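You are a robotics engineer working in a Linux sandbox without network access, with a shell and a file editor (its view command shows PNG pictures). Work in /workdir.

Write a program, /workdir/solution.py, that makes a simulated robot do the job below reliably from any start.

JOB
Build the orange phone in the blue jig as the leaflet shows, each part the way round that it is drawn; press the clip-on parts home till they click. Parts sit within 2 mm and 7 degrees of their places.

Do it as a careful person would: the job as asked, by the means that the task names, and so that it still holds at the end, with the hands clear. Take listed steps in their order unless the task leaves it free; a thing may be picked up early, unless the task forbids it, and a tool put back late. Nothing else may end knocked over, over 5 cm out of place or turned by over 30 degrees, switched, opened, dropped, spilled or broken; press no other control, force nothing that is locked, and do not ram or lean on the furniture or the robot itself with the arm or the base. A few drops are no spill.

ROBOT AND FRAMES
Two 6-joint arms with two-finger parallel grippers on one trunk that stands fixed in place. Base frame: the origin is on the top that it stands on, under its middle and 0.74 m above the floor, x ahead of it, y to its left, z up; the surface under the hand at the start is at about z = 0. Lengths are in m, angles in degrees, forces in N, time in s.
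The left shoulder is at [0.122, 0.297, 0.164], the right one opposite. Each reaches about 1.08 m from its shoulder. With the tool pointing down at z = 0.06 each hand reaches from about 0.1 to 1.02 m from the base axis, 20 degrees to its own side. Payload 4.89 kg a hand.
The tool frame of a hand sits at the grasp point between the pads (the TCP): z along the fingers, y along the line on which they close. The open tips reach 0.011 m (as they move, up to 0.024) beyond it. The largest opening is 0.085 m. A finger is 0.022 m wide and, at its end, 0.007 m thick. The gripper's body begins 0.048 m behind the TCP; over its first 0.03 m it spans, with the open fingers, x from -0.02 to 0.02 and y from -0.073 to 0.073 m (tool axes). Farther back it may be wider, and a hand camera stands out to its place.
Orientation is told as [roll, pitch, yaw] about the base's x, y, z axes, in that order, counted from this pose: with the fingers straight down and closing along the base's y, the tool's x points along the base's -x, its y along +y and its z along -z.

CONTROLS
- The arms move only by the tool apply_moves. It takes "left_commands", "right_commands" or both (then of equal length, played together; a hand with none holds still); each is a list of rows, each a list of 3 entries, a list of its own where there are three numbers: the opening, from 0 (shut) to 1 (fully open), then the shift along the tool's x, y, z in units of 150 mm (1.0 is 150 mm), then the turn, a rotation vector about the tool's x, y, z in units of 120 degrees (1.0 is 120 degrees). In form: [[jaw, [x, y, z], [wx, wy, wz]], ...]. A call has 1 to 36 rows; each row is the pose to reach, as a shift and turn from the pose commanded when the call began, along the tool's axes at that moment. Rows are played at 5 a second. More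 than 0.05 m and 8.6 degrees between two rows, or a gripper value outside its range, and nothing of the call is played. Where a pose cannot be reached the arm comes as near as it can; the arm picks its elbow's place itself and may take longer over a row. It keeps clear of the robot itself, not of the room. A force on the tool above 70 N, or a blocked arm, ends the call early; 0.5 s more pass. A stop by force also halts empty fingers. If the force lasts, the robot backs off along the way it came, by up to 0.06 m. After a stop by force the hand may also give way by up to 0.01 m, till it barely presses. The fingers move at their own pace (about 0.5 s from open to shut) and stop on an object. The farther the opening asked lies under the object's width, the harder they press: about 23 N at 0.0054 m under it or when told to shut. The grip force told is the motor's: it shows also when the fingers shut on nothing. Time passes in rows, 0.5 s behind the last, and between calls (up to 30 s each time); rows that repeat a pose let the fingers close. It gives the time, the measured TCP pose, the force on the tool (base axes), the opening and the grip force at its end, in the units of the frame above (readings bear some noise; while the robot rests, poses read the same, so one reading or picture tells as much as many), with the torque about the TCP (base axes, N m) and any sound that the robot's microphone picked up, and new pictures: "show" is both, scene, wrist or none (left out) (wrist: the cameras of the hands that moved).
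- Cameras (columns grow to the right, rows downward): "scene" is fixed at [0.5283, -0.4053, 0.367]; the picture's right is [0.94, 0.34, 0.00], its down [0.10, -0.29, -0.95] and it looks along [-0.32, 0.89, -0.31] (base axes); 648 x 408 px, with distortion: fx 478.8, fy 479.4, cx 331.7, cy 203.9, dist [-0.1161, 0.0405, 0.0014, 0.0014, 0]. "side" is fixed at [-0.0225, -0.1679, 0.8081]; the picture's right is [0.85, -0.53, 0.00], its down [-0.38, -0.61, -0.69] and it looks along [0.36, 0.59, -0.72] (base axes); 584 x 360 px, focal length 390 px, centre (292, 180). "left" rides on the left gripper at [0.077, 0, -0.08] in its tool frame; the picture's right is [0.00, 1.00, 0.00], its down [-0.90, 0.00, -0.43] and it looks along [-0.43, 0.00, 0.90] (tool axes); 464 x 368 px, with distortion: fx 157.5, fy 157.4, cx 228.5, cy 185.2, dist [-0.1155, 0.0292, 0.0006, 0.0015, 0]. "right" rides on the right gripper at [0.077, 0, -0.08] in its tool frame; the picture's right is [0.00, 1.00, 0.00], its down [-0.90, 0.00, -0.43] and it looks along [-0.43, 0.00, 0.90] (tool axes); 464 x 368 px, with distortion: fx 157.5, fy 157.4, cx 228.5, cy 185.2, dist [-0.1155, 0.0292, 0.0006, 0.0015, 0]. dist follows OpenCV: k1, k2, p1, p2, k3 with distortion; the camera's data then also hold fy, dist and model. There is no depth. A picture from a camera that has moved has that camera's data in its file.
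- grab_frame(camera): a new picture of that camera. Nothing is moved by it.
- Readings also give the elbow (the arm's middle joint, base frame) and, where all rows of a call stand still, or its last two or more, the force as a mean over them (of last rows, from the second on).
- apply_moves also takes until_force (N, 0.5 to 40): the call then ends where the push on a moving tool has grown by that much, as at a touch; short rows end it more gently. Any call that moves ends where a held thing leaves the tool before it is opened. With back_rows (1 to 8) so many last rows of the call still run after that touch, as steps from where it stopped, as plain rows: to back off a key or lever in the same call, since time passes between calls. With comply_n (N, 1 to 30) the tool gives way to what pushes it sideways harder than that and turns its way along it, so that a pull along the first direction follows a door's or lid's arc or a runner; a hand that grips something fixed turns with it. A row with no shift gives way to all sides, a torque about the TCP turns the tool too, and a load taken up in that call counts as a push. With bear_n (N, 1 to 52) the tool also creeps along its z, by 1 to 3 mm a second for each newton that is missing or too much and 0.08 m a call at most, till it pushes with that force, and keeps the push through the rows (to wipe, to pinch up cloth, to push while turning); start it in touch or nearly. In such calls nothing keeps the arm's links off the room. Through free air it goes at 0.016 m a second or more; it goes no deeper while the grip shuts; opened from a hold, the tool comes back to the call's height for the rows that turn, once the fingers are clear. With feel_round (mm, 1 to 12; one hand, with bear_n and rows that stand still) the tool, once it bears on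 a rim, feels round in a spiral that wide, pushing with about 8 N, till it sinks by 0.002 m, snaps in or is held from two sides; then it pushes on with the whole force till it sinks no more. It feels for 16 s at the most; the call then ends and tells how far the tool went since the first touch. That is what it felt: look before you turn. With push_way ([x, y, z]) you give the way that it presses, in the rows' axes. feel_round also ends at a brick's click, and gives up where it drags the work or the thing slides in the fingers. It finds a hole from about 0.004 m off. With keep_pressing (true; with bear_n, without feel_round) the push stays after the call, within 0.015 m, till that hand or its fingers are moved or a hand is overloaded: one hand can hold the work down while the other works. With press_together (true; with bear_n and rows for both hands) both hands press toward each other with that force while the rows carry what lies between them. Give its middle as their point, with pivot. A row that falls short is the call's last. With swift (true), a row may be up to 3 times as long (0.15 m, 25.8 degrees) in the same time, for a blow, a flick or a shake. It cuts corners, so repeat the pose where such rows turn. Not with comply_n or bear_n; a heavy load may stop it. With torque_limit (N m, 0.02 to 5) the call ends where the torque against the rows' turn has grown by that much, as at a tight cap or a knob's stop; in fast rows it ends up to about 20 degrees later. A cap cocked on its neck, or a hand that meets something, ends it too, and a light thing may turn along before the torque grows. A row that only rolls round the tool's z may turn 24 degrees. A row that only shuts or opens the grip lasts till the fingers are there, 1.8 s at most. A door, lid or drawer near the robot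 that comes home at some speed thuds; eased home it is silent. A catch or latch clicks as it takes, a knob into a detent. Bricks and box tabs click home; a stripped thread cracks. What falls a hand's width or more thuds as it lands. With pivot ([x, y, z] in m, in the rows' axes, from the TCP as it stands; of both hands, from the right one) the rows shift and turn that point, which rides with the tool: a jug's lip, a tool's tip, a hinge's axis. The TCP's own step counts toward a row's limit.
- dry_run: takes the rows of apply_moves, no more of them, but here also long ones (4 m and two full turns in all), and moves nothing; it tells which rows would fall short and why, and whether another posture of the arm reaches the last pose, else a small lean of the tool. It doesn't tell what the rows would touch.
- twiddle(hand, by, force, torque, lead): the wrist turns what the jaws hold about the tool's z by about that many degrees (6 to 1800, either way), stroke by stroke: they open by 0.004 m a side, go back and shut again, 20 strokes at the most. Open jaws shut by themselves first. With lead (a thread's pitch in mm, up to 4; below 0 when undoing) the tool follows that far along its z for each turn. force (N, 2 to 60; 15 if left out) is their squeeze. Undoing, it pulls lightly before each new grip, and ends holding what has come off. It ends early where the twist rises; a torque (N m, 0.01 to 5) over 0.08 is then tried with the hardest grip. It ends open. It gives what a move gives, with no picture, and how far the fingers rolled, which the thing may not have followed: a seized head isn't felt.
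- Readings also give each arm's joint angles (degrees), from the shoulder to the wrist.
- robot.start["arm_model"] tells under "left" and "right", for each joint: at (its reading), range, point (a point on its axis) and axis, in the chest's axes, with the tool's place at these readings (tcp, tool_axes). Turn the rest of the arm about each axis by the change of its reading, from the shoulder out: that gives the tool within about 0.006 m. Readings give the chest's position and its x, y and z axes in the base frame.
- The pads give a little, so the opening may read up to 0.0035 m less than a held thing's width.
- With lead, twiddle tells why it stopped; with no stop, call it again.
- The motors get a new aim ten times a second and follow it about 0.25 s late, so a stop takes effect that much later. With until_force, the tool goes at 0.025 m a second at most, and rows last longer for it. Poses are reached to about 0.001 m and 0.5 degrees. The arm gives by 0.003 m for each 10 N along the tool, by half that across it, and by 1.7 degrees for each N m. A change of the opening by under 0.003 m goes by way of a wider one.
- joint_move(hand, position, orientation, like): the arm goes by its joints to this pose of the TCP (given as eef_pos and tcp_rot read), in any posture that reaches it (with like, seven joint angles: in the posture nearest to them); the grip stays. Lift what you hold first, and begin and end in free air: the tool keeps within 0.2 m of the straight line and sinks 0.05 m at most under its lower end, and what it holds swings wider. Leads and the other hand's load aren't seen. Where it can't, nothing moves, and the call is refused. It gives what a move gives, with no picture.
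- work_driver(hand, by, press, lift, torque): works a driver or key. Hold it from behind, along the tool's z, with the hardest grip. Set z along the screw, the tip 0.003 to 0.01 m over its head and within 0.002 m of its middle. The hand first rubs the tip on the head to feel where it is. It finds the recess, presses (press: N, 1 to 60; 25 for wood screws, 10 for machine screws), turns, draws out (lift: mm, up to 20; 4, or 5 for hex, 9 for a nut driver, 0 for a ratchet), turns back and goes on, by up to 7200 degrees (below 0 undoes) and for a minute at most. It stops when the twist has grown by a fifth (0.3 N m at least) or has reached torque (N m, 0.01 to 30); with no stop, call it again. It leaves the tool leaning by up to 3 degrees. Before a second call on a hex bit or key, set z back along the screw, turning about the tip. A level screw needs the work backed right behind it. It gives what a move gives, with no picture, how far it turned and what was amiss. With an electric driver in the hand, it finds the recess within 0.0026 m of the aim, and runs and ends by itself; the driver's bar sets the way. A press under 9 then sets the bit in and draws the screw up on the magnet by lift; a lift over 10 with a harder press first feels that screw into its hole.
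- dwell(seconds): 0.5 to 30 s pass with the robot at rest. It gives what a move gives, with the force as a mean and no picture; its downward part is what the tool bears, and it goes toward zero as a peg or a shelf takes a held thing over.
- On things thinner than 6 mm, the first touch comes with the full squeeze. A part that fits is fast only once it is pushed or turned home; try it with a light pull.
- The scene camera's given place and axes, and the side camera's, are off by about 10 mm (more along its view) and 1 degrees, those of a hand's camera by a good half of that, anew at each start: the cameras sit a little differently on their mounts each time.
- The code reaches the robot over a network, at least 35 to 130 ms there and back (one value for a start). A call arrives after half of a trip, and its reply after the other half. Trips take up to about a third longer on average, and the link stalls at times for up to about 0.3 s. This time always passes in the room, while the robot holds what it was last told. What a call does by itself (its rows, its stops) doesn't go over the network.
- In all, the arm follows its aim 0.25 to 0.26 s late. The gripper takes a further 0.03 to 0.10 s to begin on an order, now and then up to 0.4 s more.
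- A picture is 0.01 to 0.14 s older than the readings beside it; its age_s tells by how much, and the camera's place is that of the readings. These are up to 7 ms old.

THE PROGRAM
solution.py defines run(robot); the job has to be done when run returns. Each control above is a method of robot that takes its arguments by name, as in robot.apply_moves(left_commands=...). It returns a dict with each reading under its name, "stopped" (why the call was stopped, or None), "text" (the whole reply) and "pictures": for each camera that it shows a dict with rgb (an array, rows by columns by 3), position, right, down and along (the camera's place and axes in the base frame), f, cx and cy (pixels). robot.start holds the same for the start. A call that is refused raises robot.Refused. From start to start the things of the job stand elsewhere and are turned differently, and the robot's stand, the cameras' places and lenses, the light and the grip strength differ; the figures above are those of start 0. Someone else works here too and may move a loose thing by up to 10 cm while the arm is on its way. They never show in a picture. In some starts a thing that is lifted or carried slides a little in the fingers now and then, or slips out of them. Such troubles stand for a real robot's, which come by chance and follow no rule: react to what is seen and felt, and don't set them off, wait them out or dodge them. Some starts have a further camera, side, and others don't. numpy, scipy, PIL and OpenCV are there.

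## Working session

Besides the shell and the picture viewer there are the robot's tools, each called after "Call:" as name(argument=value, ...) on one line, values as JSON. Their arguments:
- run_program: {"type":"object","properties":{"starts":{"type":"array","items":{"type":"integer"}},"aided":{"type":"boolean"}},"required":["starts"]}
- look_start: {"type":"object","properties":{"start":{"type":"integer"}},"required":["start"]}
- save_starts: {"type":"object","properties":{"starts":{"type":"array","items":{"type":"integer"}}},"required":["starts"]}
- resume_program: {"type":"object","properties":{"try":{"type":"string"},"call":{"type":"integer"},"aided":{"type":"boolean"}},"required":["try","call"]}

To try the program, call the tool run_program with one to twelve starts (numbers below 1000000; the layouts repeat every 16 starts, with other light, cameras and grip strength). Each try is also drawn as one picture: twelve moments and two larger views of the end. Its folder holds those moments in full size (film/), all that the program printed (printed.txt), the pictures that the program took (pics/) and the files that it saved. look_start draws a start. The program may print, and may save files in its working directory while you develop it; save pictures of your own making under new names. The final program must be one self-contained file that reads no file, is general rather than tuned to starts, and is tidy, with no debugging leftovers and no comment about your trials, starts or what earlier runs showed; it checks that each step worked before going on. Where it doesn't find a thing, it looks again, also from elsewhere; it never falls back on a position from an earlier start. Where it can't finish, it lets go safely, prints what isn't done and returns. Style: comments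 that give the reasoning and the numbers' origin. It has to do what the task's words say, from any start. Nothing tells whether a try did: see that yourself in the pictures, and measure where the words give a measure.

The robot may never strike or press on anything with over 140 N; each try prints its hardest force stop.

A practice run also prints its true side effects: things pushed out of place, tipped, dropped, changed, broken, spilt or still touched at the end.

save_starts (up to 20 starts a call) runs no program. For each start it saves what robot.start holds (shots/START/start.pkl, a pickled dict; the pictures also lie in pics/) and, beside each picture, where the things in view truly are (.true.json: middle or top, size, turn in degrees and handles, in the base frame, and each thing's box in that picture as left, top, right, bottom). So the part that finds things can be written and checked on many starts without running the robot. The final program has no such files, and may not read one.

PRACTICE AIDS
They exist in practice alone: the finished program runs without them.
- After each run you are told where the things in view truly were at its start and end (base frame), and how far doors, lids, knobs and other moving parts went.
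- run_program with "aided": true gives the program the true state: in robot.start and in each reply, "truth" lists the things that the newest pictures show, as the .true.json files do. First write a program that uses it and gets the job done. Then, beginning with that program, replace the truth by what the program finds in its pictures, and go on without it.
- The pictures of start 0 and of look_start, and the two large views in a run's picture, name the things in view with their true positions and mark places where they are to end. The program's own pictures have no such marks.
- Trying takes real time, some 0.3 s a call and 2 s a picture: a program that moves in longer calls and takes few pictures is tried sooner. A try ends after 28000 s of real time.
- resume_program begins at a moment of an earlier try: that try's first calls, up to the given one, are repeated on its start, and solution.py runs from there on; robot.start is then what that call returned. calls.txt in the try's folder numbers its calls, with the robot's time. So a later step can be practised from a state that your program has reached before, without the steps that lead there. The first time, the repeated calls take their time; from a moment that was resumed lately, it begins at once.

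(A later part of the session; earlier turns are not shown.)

View /workdir/v/a.png

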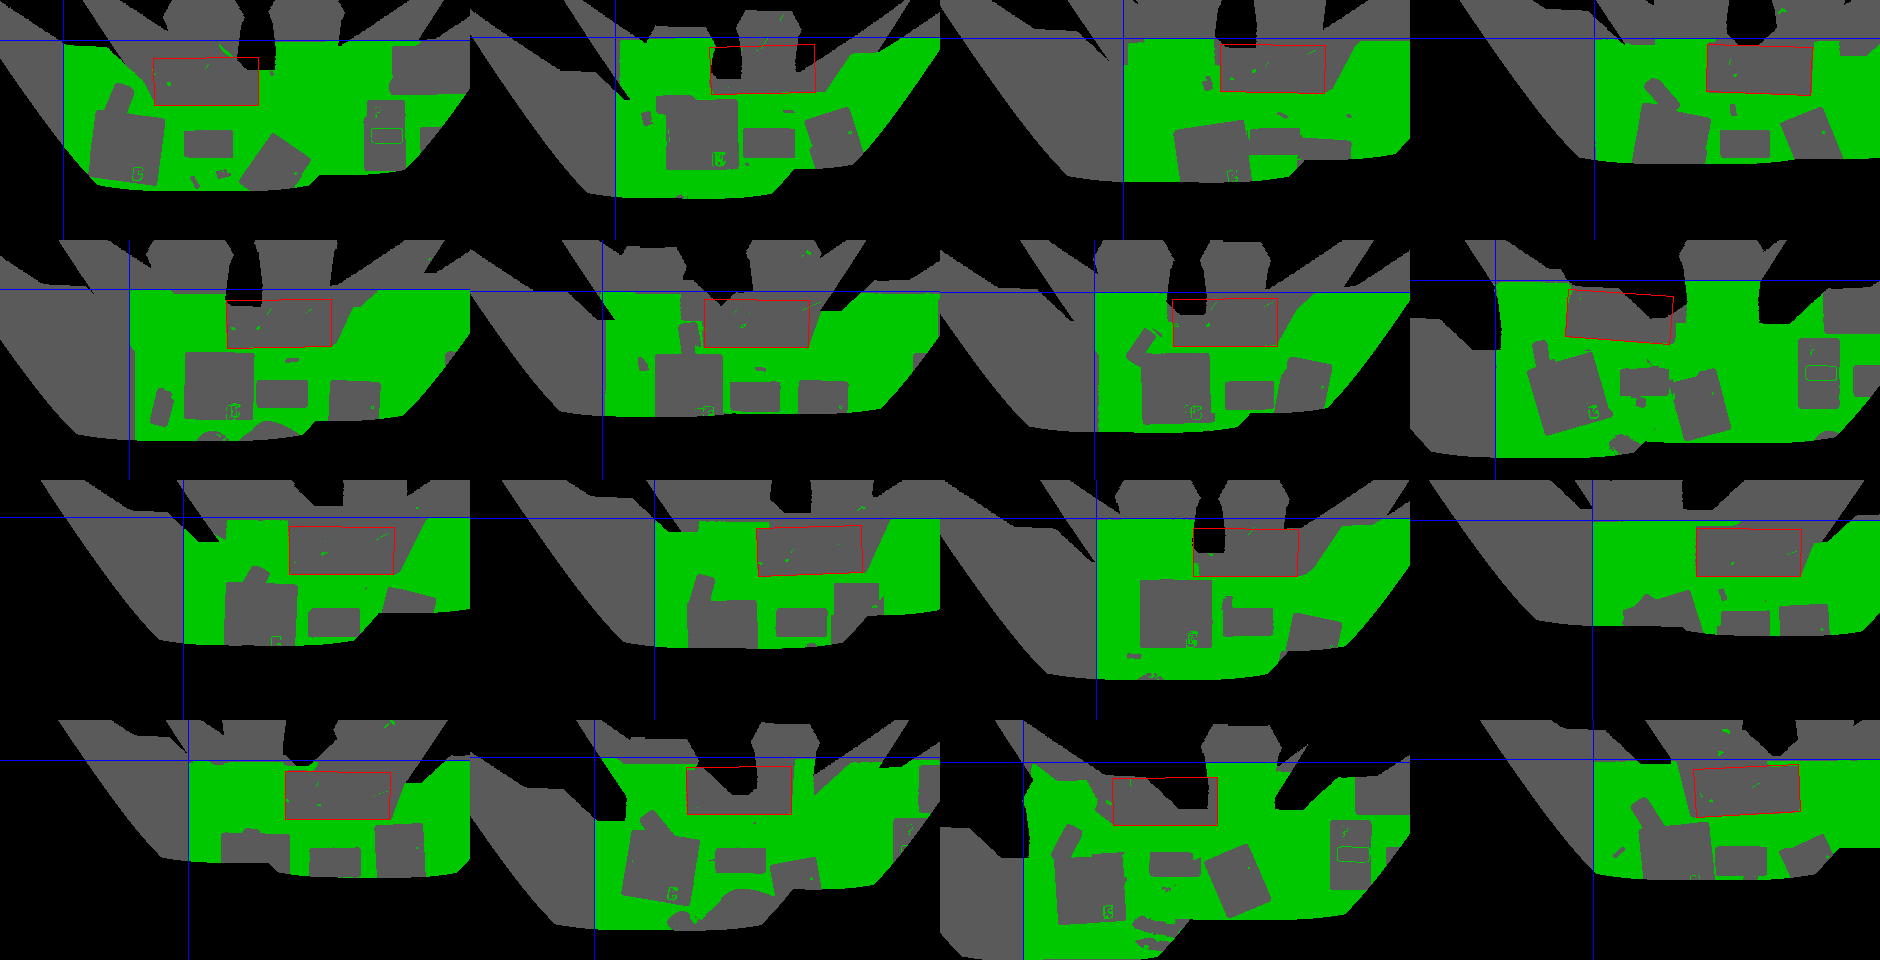

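```bash
cd /workdir && ls -la && wc -l src/*.py && cat lib.py
```

```text
total 72
drwxr-xr-x  8 agent agent 4096 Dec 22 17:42 .
drwxr-xr-x 22 root  root  4096 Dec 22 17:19 ..
-rw-r--r--  1 agent agent 1835 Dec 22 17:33 ba0.py
-rw-r--r--  1 agent agent 1174 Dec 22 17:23 base.py
-rw-r--r--  1 agent agent 1237 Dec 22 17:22 geo.py
-rw-r--r--  1 agent agent  280 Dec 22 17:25 leaf.py
-rw-r--r--  1 agent agent 1099 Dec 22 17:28 leaf2.py
-rw-r--r--  1 agent agent  197 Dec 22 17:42 lib.py
-rw-r--r--  1 agent agent 1239 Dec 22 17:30 ortho0.py
drwxr-xr-x  2 agent agent 4096 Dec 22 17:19 pics
drwxr-xr-x 10 agent agent 4096 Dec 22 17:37 runs
drwxr-xr-x 18 agent agent 4096 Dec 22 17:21 shots
-rw-r--r--  1 agent agent 2442 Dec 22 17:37 solution.py
drwxr-xr-x  2 agent agent 4096 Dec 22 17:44 src
drwxr-xr-x  3 agent agent 4096 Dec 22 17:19 start0
-rw-r--r--  1 agent agent  184 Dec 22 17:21 truth_util.py
drwxr-xr-x  2 agent agent 4096 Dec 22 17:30 v
   68 src/00_head.py
   94 src/10_view.py
   61 src/20_room.py
  199 src/40_kin.py
  129 src/50_rig.py
  551 total
import glob
for _f in sorted(glob.glob('/workdir/src/[0-9]*.py')): exec(compile(open(_f).read(),_f,'exec'))
import pickle,json,sys,time
np.set_printoptions(suppress=True,linewidth=200,precision=4)
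```

```bash
cd /workdir && cat src/00_head.py src/10_view.py src/20_room.py
```

```text
import cv2
import numpy as np
from scipy.optimize import least_squares
from scipy.spatial.transform import Rotation

MM = 0.001


class Trouble(Exception):
    """A step did not work out; the message says what was seen or felt."""


def wrap(angle, period=360.0):
    """The angle (degrees) brought into -period/2 .. period/2."""
    return (angle + period / 2) % period - period / 2


def turn_z(angle):
    c, s = np.cos(np.radians(angle)), np.sin(np.radians(angle))
    return np.array([[c, -s, 0], [s, c, 0], [0, 0, 1.0]])


def turn_by(vector):
    """Rotation matrix of a rotation vector in degrees."""
    return cv2.Rodrigues(np.radians(np.asarray(vector, float)))[0]


def turn_of(matrix):
    """Rotation vector in degrees of a rotation matrix."""
    return Rotation.from_matrix(matrix).as_rotvec(degrees=True)


def yaw_of(matrix):
    return np.degrees(np.arctan2(matrix[1, 0], matrix[0, 0]))


def unit(vector):
    return vector / np.linalg.norm(vector, axis=-1, keepdims=True)


class Frame:
    """A rigid placement: origin p (m) and axes R (columns)."""

    def __init__(self, p=(0, 0, 0), R=None):
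        self.p = np.array(p, float)
        self.R = np.eye(3) if R is None else np.array(R, float)

    def __matmul__(self, other):
        return Frame(self.p + self.R @ other.p, self.R @ other.R)

    def __call__(self, points):
        return np.asarray(points, float) @ self.R.T + self.p

    def inverse(self):
        return Frame(-self.R.T @ self.p, self.R.T)

    def shifted(self, by):
        return Frame(self.p + by, self.R)

    @property
    def yaw(self):
        return yaw_of(self.R)

    @property
    def tilt(self):
        return np.degrees(np.arccos(min(1.0, abs(self.R[2, 2]))))


# ----------------------------------------------------------------------------------------------
# Pictures
# ----------------------------------------------------------------------------------------------
class Mount:
    """Where a camera truly sits, relative to the place that its pictures state."""

    def __init__(self):
        self.error = Frame()
        self.known = False


class View:
    """One picture with its camera. Pictures of a hand's camera also know the tool and its opening."""

    def __init__(self, picture, mount, side=None, opening=0.085):
        self.image = np.asarray(picture["rgb"], np.float32)
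        self.focal = np.array([picture["f"], picture.get("fy", picture["f"])])
        self.centre = np.array([picture["cx"], picture["cy"]])
        self.distortion = np.array(picture.get("dist", np.zeros(5)), float)
        u, _, vt = np.linalg.svd(np.array([picture["right"], picture["down"], picture["along"]]).T)
        self.stated = Frame(picture["position"], u @ vt)
        self.mount, self.side, self.opening = mount, side, opening
        self.tool = self.stated @ STATED_CAMERA.inverse() if side else None
        self._free = None

    @property
    def camera(self):
        return self.stated @ self.mount.error

    def project(self, points, camera=None):
        """Pixels of points in the base frame; far off the picture for points outside the lens's field."""
        camera = camera or self.camera
        local = (points - camera.p) @ camera.R
        x, y = np.moveaxis(local[..., :2] / np.maximum(local[..., 2:], 1e-4), -1, 0)
        k1, k2, p1, p2, k3 = self.distortion
        r2 = np.minimum(x * x + y * y, 7.0)
        gain = 1 + r2 * (k1 + r2 * (k2 + r2 * k3))
        bent = np.stack([x * gain + 2 * p1 * x * y + p2 * (r2 + 2 * np.minimum(x * x, 7.0)),
                         y * gain + 2 * p2 * x * y + p1 * (r2 + 2 * np.minimum(y * y, 7.0))], -1)
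        return np.clip(bent * self.focal + self.centre, -2000, 2000)

    @property
    def free(self):
        """1 where the picture shows the scene, 0 where the own gripper may hide it."""
        if self._free is None:
            self._free = np.ones(self.image.shape[:2], np.uint8)
            for corners in gripper_boxes(self.opening) if self.side else []:
                outline = cv2.convexHull(self.project(self.tool(corners)).astype(np.float32))
                cv2.fillConvexPoly(self._free, outline.round().astype(np.int32), 0)
            # An uncalibrated camera may be 0.01 m off, which is 12 pixels at the fingers.
            rim = 5 if self.mount.known else 27
            self._free = cv2.erode(self._free, np.ones((rim, rim), np.uint8))
        return self._free

    def plan(self, frame, size, step):
        """The picture as seen square-on to a frame's xy plane, and where it is valid.

        The result is centred on the frame; rows run along its x, columns along its y.
        """
        x, y = np.meshgrid(*[(np.arange(n) - (n - 1) / 2) * step for n in size], indexing="ij")
        pixels = self.project(frame(np.stack([x, y, 0 * x], -1))).astype(np.float32)
        image = cv2.remap(self.image, pixels, None, cv2.INTER_LINEAR, borderMode=cv2.BORDER_REPLICATE)
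        return image, cv2.remap(self.free, pixels, None, cv2.INTER_NEAREST) > 0

    def grain(self, point):
        """The size in m of a pixel on a level surface at this point; large where it is not shown."""
        pixels = self.project(np.asarray(point) + [[0, 0, 0], [MM, 0, 0], [0, MM, 0]])
        column, row = pixels[0].round().astype(int)
        height, width = self.free.shape
        if not (3 <= row < height - 3 and 3 <= column < width - 3 and self.free[row, column]):
            return 1.0
        return MM / np.linalg.svd(pixels[1:] - pixels[0])[1][1]


# The hand camera as the task states it: its place on the tool, and its right, down and along.
STATED_CAMERA = Frame([0.077, 0, -0.08], np.array([[0, 1, 0], [-0.9025, 0, -0.4307], [-0.4307, 0, 0.9025]]).T)


def fingertip(opening):
    """How far the tips reach beyond the TCP: the linkage swings them on an arc (measured by touch)."""
    return np.interp(opening, [0, 0.01, 0.017, 0.026, 0.034, 0.043, 0.051, 0.061, 0.069, 0.085],
                     [0.0238, 0.0243, 0.0241, 0.0237, 0.0231, 0.0221, 0.0208, 0.0186, 0.0163, 0.011])


def gripper_boxes(opening):
    """Corners (tool axes) of convex pieces that cover the fingers, their linkage and the body."""
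    tip, pad = fingertip(opening), opening / 2
    pieces = [[(0.011, pad, pad + 0.008, tip), (0.011, pad, pad + 0.014, tip - 0.038)],
              [(0.016, pad - 0.002, pad + 0.03, tip - 0.036), (0.02, 0.0, 0.073, -0.06)]]
    boxes = [np.array([[sx * x, sy * y, z] for x, y0, y1, z in piece for y in (y0, y1) for sx in (1, -1)])
             for piece in pieces for sy in (1, -1)]
    return boxes + [np.array([[x, y, z] for x in (-0.02, 0.02) for y in (-0.04, 0.04) for z in (-0.048, -0.08)])]


# ----------------------------------------------------------------------------------------------
# The room: walls and the leaflet, from where the green bench top ends
# ----------------------------------------------------------------------------------------------
def tint(image):
    """Colour without brightness: log of red and of blue over green."""
    logs = np.log(image + 4.0)
    return logs[..., ::2] - logs[..., 1:2]


def bench_maps(views, frame, size, step):
    """Per cell of the bench plane: in how many views it is green, and in how many it shows at all."""
    green, seen = np.zeros(size, np.float32), np.zeros(size, np.float32)
    for view in views:
        image, valid = view.plan(frame, size, step)
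        tints = tint(cv2.GaussianBlur(image, (0, 0), 0.7))
        likely = valid & (tints[..., 0] < -0.15) & (tints[..., 1] < -0.03)
        if likely.sum() > 200:
            bench = np.median(tints[likely], 0)
            green += valid & (np.linalg.norm(tints - bench, axis=-1) < 0.42 * np.linalg.norm(bench))
            seen += valid
    return green, seen


def survey_room(room, views, doubt):
    """Puts the side wall, the back wall and the leaflet into the room, each grown by doubt (m)."""
    step, size, middle = 0.004, (240, 560), np.array([0.42, 0.15, 0.0])
    green, seen = bench_maps(views, Frame(middle), size, step)
    x, y = [middle[i] + (np.arange(size[i]) - (size[i] - 1) / 2) * step for i in (0, 1)]
    bench = cv2.morphologyEx((green > 0).astype(np.uint8), cv2.MORPH_OPEN, np.ones((3, 3), np.uint8))
    # A wall stands where the rows or columns with bench in them end. The walls are square to the robot.
    side_wall = y[bench.sum(0) > 10].max()
    back_wall = x[bench.sum(1) > 10].max()
    room.put("side wall", Frame([0, side_wall - doubt, 0]), [((0, -1, 0), (0, 0, 0))])
    room.put("back wall", Frame([back_wall - doubt, 0, 0]), [((-1, 0, 0), (0, 0, 0))])

    # The leaflet is an A3 sheet leaning back at 60 degrees on a foot 0.19 m deep. No view shows green
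    # within that footprint, and some show green right round it.
    width, depth = 0.42, 0.19
    evidence = np.where(green > 0, 1.0, np.where(seen > 0, -1.0, 0.0)).astype(np.float32)
    u, v = np.meshgrid(np.arange(-12, 48) * step, np.arange(-66, 67) * step, indexing="ij")
    best = (-np.inf,)
    for yaw in np.arange(-10, 10.1, 0.5):
        a, b, _ = np.moveaxis(np.stack([u, v, 0 * u], -1) @ turn_z(yaw), -1, 0)
        outside = np.maximum(-a, abs(b) - width / 2)
        weights = np.where(outside < -0.016, -0.2, np.where(outside < 0.016, np.clip(outside / step, -1, 1), 0))
        scores = cv2.matchTemplate(evidence, (weights * (a < depth - 0.03)).astype(np.float32), cv2.TM_CCORR)
        scores[x[12:][:len(scores)] > back_wall - depth + 0.03] = -np.inf
        scores[x[12:][:len(scores)] < back_wall - depth - 0.12] = -np.inf
        scores[:, y[66:][:scores.shape[1]] > side_wall - width / 2] = -np.inf
        scores[:, y[66:][:scores.shape[1]] < side_wall - 1.0] = -np.inf
        row, column = np.unravel_index(scores.argmax(), scores.shape)
        if scores[row, column] > best[0]:
            best = (scores[row, column], Frame([x[row + 12], y[column + 66], 0], turn_z(yaw)))
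    leaflet = best[1]
    slope = [((-0.866, 0, 0.5), (-doubt, 0, 0)), ((0, 0, 1), (0, 0, 0.26 + doubt))]
    room.put("leaflet", leaflet, slope + [((0, s, 0), (0, s * (width / 2 + doubt), 0)) for s in (1, -1)])
    # Another job's leaflet stands farther right, over 0.5 m on.
    room.put("next leaflet", Frame(leaflet.p - [0.03, 0.65, 0]), slope + [((0, 1, 0), (0, 0, 0))])
    return side_wall, back_wall, leaflet
```

```bash
cd /workdir && cat src/40_kin.py src/50_rig.py
```

```text
# ----------------------------------------------------------------------------------------------
# The arms' geometry, and paths that keep them clear of the room and of each other
# ----------------------------------------------------------------------------------------------
# Link sizes are those of robot.start["arm_model"]; the right arm mirrors the left one in y.
SHOULDER = np.array([0.06, 0.42, 0.164])
UPPER_ARM, FOREARM, WRIST_LINK, TOOL_LENGTH = 0.425, 0.392, 0.100, 0.242
UPPER_OFFSET, FOREARM_OFFSET, TOOL_OFFSET = 0.138, 0.007, 0.134
SIDE = {"left": 1.0, "right": -1.0}
OTHER = {"left": "right", "right": "left"}
DOWN = np.diag([-1.0, 1.0, -1.0])                 # the tool's axes at roll = pitch = yaw = 0
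CAMERA_ON_TOOL = np.array([0.077, 0.0, -0.08])
MARGIN = 0.008                                    # least gap between the arm's hull and anything else

# Balls (x, y, z, radius; tool axes) that cover gripper, linkage, camera and the box behind it.
GRIPPER_BALLS = np.array([
    [0, 0, -0.135, 0.042], [0, 0, -0.10, 0.042], [0, 0, -0.065, 0.033],
    [0, 0.04, -0.08, 0.027], [0, -0.04, -0.08, 0.027],
    [0.08, 0, -0.092, 0.022], [0.055, 0, -0.105, 0.015], [-0.052, 0, -0.095, 0.025]])


def chain(points, radius, count):
    """Balls along the straight line between two points."""
    a, b = np.array(points, float)
    return [[*(a + t * (b - a)), radius] for t in np.linspace(0, 1, count)]


# The mast between the arms as the fixed cameras show it: foot, plate, leaning pole and head.
MAST_BALLS = np.array(
    chain([(0, 0, 0.02), (0, 0, 0.06)], 0.055, 2) + chain([(-0.10, 0, 0.095), (0.072, 0, 0.095)], 0.028, 8)
    + chain([(0, 0, 0.11), (-0.16, 0, 0.75)], 0.024, 22) + chain([(-0.16, 0, 0.78), (-0.16, 0, 0.9)], 0.025, 4)
    + chain([(-0.13, -0.11, 0.9), (-0.13, 0.11, 0.9)], 0.06, 5))


def tool_frame(p, yaw, lean=(0, 0, 0)):
    """The tool at p pointing down with this yaw, then leaned by a rotation vector in its own axes."""
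    return Frame(p, turn_z(yaw) @ DOWN @ turn_by(lean))


def posture(side, tools, opening=0.085):
    """Inverse kinematics of one arm, elbow up, for a list of tool frames.

    Returns the balls that cover the arm (poses x balls x 4), how many degrees are left to the
    nearest joint limit (below 0: out of reach), and heading and roll of the first and last joint.
    """
    mirror = np.array([1.0, SIDE[side], 1.0])
    p = np.array([t.p for t in tools]) * mirror
    R = np.array([t.R for t in tools]) * mirror[:, None] * mirror
    axis = R[:, :, 2]
    wrist = p - TOOL_LENGTH * axis
    out = wrist[:, :2] - SHOULDER[:2]
    distance = np.linalg.norm(out, axis=1)
    heading = np.arctan2(out[:, 1], out[:, 0]) + np.arcsin(np.minimum(1, TOOL_OFFSET / distance))
    ahead = np.stack([np.cos(heading), np.sin(heading), 0 * heading], 1)
    outward = np.stack([-np.sin(heading), np.cos(heading), 0 * heading], 1)
    link = unit(np.cross(axis, outward))
    hub = wrist - WRIST_LINK * link
    reach, rise = np.sum((hub - SHOULDER) * ahead, 1), hub[:, 2] - SHOULDER[2]
    cosine = (reach ** 2 + rise ** 2 - UPPER_ARM ** 2 - FOREARM ** 2) / (2 * UPPER_ARM * FOREARM)
    bend = np.arccos(np.clip(cosine, -1, 1))
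    lift = np.arctan2(reach, rise) - np.arctan2(FOREARM * np.sin(bend), UPPER_ARM + FOREARM * np.cos(bend))
    roll = np.degrees(np.arctan2(np.sum(axis * np.cross(link, R[:, :, 0]), 1), -np.sum(link * R[:, :, 0], 1)))
    # The elbow's range is 2..164 degrees; under 12 the arm is too near to being stretched out.
    slack = np.min([np.degrees(bend) - 12, 163 - np.degrees(bend), 174 - abs(roll),
                    165 - abs(np.degrees(heading)), 1000 * (distance - TOOL_OFFSET - 0.02)], 0)

    elbow = SHOULDER + UPPER_ARM * (np.sin(lift)[:, None] * ahead + np.cos(lift)[:, None] * [0, 0, 1])
    shoulder = SHOULDER + 0 * p
    fore = hub + (TOOL_OFFSET - FOREARM_OFFSET) * outward
    tubes = [(shoulder - [0, 0, 0.13], shoulder + [0, 0, 0.01], 0.068, 3),
             (shoulder - 0.07 * outward, shoulder - 0.158 * outward, 0.062, 3),
             (shoulder - UPPER_OFFSET * outward, elbow - UPPER_OFFSET * outward, 0.054, 11),
             (elbow - 0.158 * outward, elbow, 0.062, 4),
             (elbow - FOREARM_OFFSET * outward, fore, 0.044, 11),
             (fore + 0.02 * outward, hub, 0.044, 5),
             (hub - 0.02 * link, wrist, 0.044, 4),
             (wrist - 0.02 * axis, wrist + 0.08 * axis, 0.044, 4)]
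    balls = [np.c_[a + t * (b - a), np.full(len(p), r)] for a, b, r, n in tubes for t in np.linspace(0, 1, n)]
    # The linkage spans 0.073 m a side when open and about 0.055 m when shut.
    finger, knuckle = opening / 2 + 0.005, 0.033 + 0.2 * opening
    fingers = [[0, s * y, z, r] for s in (1, -1)
               for y, z, r in ((finger, 0.005, 0.013), (finger + 0.006, -0.022, 0.018), (knuckle, -0.052, 0.023))]
    for ball in np.vstack([GRIPPER_BALLS, fingers]):
        balls.append(np.c_[p + R @ ball[:3], np.full(len(p), ball[3])])
    return np.stack(balls, 1) * [*mirror, 1], slack, np.degrees(heading), roll


OWN_TRUNK, OWN_HAND = slice(0, 17), slice(37, None)     # balls of base to upper arm; of wrist and hand


def ball_gap(a, b):
    """Least gap between two sets of balls, for each pose of the first."""
    gaps = np.linalg.norm(a[..., :, None, :3] - b[..., None, :, :3], axis=-1)
    return (gaps - a[..., :, None, 3] - b[..., None, :, 3]).min((-1, -2))


class Room:
    """What stands in the arms' way: convex solids, each a list of planes (outward normal, offset)."""

    def __init__(self):
        self.solids = {}

    def put(self, name, frame, planes):
        normals = unit(np.array([n for n, _ in planes], float)) @ frame.R.T
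        points = frame([point for _, point in planes])
        self.solids[name] = (normals, np.sum(normals * points, 1))

    def gap(self, balls):
        gap = np.minimum(ball_gap(balls[:, 3:], MAST_BALLS), ball_gap(balls[:, OWN_HAND], balls[:, OWN_TRUNK]))
        moving = balls[:, 3:]
        for normals, offsets in self.solids.values():
            outside = (moving[..., :3] @ normals.T - offsets).max(-1) - moving[..., 3]
            gap = np.minimum(gap, outside.min(1))
        return gap


def blend(side, start, goal, swing):
    """Tool frames from start to goal, at most 0.01 m and 2 degrees apart.

    The tool goes straight, or with swing in an arc round the shoulder. It turns the way that keeps
    the last joint within its range.
    """
    _, _, heading, roll = posture(side, [start, goal])
    yaw = SIDE[side] * (heading + roll)
    leans = [turn_of(tool_frame(t.p, y).R.T @ t.R) for t, y in zip((start, goal), yaw)]
    centre = SHOULDER[:2] * [1, SIDE[side]]
    ends = [complex(*(t.p[:2] - centre)) for t in (start, goal)]
    sweep = np.angle(ends[1] / ends[0])
    length = np.linalg.norm(goal.p - start.p) + swing * 0.5 * abs(sweep) * max(map(abs, ends))
    turn = abs(yaw[1] - yaw[0]) + np.linalg.norm(leans[1] - leans[0])
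    frames = []
    for t in np.linspace(0, 1, 2 + int(max(length / 0.01, turn / 2))):
        p = start.p + t * (goal.p - start.p)
        if swing:
            z = ends[0] * np.exp(1j * sweep * t) * (1 + t * (abs(ends[1] / ends[0]) - 1))
            p[:2] = centre + [z.real, z.imag]
        frames.append(tool_frame(p, yaw[0] + t * (yaw[1] - yaw[0]), leans[0] + t * (leans[1] - leans[0])))
    return frames


def polar_tool(side, heading, reach, z, roll=0.0):
    """The upright tool for a heading of the first joint, a reach along it and a roll of the last."""
    c, s = np.cos(np.radians(heading)), np.sin(np.radians(heading))
    x, y = SHOULDER[0] + reach * c + TOOL_OFFSET * s, SHOULDER[1] + reach * s - TOOL_OFFSET * c
    return tool_frame([x, SIDE[side] * y, z], SIDE[side] * (heading + roll))


def clearance(room, side, tools, opening, other=None):
    """For each tool frame the arm's least gap to the room and the other arm; -1 where out of reach."""
    balls, slack, _, _ = posture(side, tools, opening)
    gap = room.gap(balls)
    if other is not None:
        gap = np.minimum(gap, ball_gap(balls[:, 3:], other) - 0.01)
    return np.where(slack < 0, -1.0, gap)


def find_path(room, side, start, goal, opening, other):
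    """A clear path as a list of tool frames, or None. It may be as tight as its own ends are."""
    ends = clearance(room, side, [start, goal], opening, other)
    if ends[1] < MARGIN / 2:
        return None

    def leg(a, b):
        for swing in (False, True):
            frames = blend(side, a, b, swing)
            checked = frames[::-2]
            # Away from its ends the path keeps 0.02 m, since the arm lags and cuts corners.
            needed = np.min([np.full(len(checked), 0.02)] + [
                gap - 0.002 + 0.1 * np.linalg.norm([f.p - end.p for f in checked], axis=1)
                for gap, end in zip(np.maximum(ends, -0.05), (start, goal))], 0)
            if np.all(clearance(room, side, checked, opening, other) >= needed):
                return frames
        return None

    direct = leg(start, goal)
    if direct:
        return direct
    _, _, heading, roll = posture(side, [start, goal])
    low = min(start.p[2], goal.p[2])
    stops = [polar_tool(side, h, r, z, q)
             for h in np.linspace(heading.min() - 15, heading.max() + 15, 7) for r in (0.25, 0.35, 0.45, 0.55, 0.65)
             for z in (low, low + 0.1, 0.35, 0.5) for q in {roll[0], roll[1], roll.mean()}]
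    stops += [end.shifted([dx, 0, dz]) for end in (start, goal) for dx in (0, -0.08) for dz in (0.05, 0.15, 0.3)]
    stops = [s for s, gap in zip(stops, clearance(room, side, stops, opening, other)) if gap > 0.02]
    stops.sort(key=lambda s: np.linalg.norm(s.p - start.p) + np.linalg.norm(s.p - goal.p))
    outward, inward = [], []
    for stop in stops[:80]:
        first, last = leg(start, stop), leg(stop, goal)
        if first and last:
            return first + last[1:]
        outward += [first] * bool(first)
        inward += [last] * bool(last)
    for first in outward[::max(1, len(outward) // 8)]:
        for last in inward[::max(1, len(inward) // 8)]:
            middle = leg(first[-1], last[0])
            if middle:
                return first + middle[1:] + last[1:]
    return None


# ----------------------------------------------------------------------------------------------
# Moving the hands
# ----------------------------------------------------------------------------------------------
FULL_OPENING = 0.085


class Hand:
    """One arm with its gripper and camera. Lengths are in m and in the base frame."""

    def __init__(self, rig, side):
        self.rig, self.side = rig, side
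        self.mount = Mount()
        self.jaw = min(rig.reply[side + "_gripper_width"], FULL_OPENING)      # the opening asked for
        self.bias = np.zeros(3)
        self.sounds = []

    def reading(self, name):
        return self.rig.reply[f"{self.side}_{name}"]

    @property
    def other(self):
        return self.rig.hands[OTHER[self.side]]

    @property
    def opening(self):
        return self.reading("gripper_width")

    @property
    def tool(self):
        turn = Rotation.from_euler("xyz", self.reading("tcp_rot"), degrees=True).as_matrix()
        return Frame(self.reading("eef_pos") + self.bias, turn @ DOWN)

    @property
    def force(self):
        return np.array(self.rig.reply.get(self.side + "_mean force", self.reading("force")))

    @property
    def balls(self):
        return posture(self.side, [self.tool], self.opening)[0][0]

    def take_in(self, picture):
        """The view of a picture taken at rest. Parts are measured by the camera's stated place, so the
        TCP reading, which is up to some mm off that, is shifted to agree with it."""
        view = View(picture, self.mount, self.side, self.opening)
        miss = view.tool.p - self.tool.p
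        self.bias += miss * (1.0 if np.linalg.norm(miss) > 0.6 * MM else 0.4)
        return view

    def look(self):
        self.rows([self.tool], show="wrist")
        return self.take_in(self.rig.reply["pictures"][self.side])

    def rows(self, tools, **options):
        """One call of apply_moves through these tool frames."""
        back = self.tool.inverse()
        steps = [back @ tool for tool in tools]
        rows = [[self.jaw / FULL_OPENING, np.round(s.p / 0.15, 7).tolist(), np.round(turn_of(s.R) / 120, 7).tolist()]
                for s in steps]
        self.rig.reply = self.rig.robot.apply_moves(**{self.side + "_commands": rows}, **options)
        self.sounds += [line for line in self.rig.reply["text"].lower().splitlines() if "sound" in line]
        return self.rig.reply["stopped"]

    def follow(self, path, speed=0.2):
        """Runs along a path from blend or find_path, easing in and out."""
        tools, last = [], path[0]
        for index, tool in enumerate(path[1:], 1):
            # Path frames are 0.01 m and 2 degrees apart; rows may be 0.05 m and 8.6 degrees.
            limit = min(speed / 5, 0.015 * (1 + len(tools)), 0.01 + 0.005 * (len(path) - index))
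            if (index == len(path) - 1 or np.linalg.norm(path[index + 1].p - last.p) > limit
                    or np.linalg.norm(turn_of(last.R.T @ path[index + 1].R)) > 7.2):
                tools.append(tool)
                last = tool
        while tools:
            stopped = self.rows(tools[:22])
            tools = tools[22:]
            if stopped:
                raise Trouble(f"the {self.side} arm was stopped on its way: {stopped}")
        if np.linalg.norm(self.tool.p - path[-1].p) > 0.01:
            raise Trouble(f"the {self.side} arm fell short of {path[-1].p.round(3)}")

    def room_for(self, tools, opening=None):
        """The least gap to the room over these tool frames, whatever the other arm does."""
        return clearance(self.rig.room, self.side, tools, self.opening if opening is None else opening).min()

    def path_to(self, goal):
        return find_path(self.rig.room, self.side, self.tool, goal, max(self.opening, self.jaw), self.other.balls)

    def go(self, goal, then=(), speed=0.2):
        """Goes to a tool frame by a clear path. The other arm makes way for it, and for the frames to come."""
        opening = max(self.opening, self.jaw)
        wanted = [goal, *then]
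        balls = posture(self.side, wanted, opening)[0]
        path = ball_gap(balls[:, 3:], self.other.balls).min() > 0.03 and self.path_to(goal)
        if not path:
            free_run = find_path(self.rig.room, self.side, self.tool, goal, opening, None)
            if not free_run:
                raise Trouble(f"no clear way for the {self.side} arm to {goal.p.round(3)}")
            self.other.make_way(posture(self.side, wanted + free_run[::-4], opening)[0])
            path = self.path_to(goal)
            if not path:
                raise Trouble(f"the {self.other.side} arm cannot make way for the other")
        self.follow(path, speed)

    def make_way(self, balls):
        """Parks this arm where it leaves most room for the other, whose balls over its coming poses are given."""
        roll = np.clip(posture(self.side, [self.tool])[3][0], -90, 90)
        parks = [polar_tool(self.side, heading, reach, z, roll) for heading in range(-105, 106, 15)
                 for reach in (0.22, 0.32, 0.45) for z in (0.3, 0.45, 0.62)]
        parks = [p for p, gap in zip(parks, clearance(self.rig.room, self.side, parks, self.opening)) if gap > 0.025]
        gaps = np.array([ball_gap(balls[:, 3:], own).min() for own in posture(self.side, parks, self.opening)[0]])
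        travel = np.linalg.norm([p.p - self.tool.p for p in parks], axis=1)
        for index in np.argsort(0.02 * travel - np.minimum(gaps, 0.12))[:12]:
            path = self.path_to(parks[index])
            if path:
                return self.follow(path)

    def set_jaw(self, opening):
        self.jaw = float(np.clip(opening, 0, FULL_OPENING))
        self.rows([self.tool])


class Rig:
    """The robot, its latest reply and what is known of the room."""

    def __init__(self, robot):
        self.robot, self.reply, self.room = robot, robot.start, Room()
        self.hands = {side: Hand(self, side) for side in SIDE}
```

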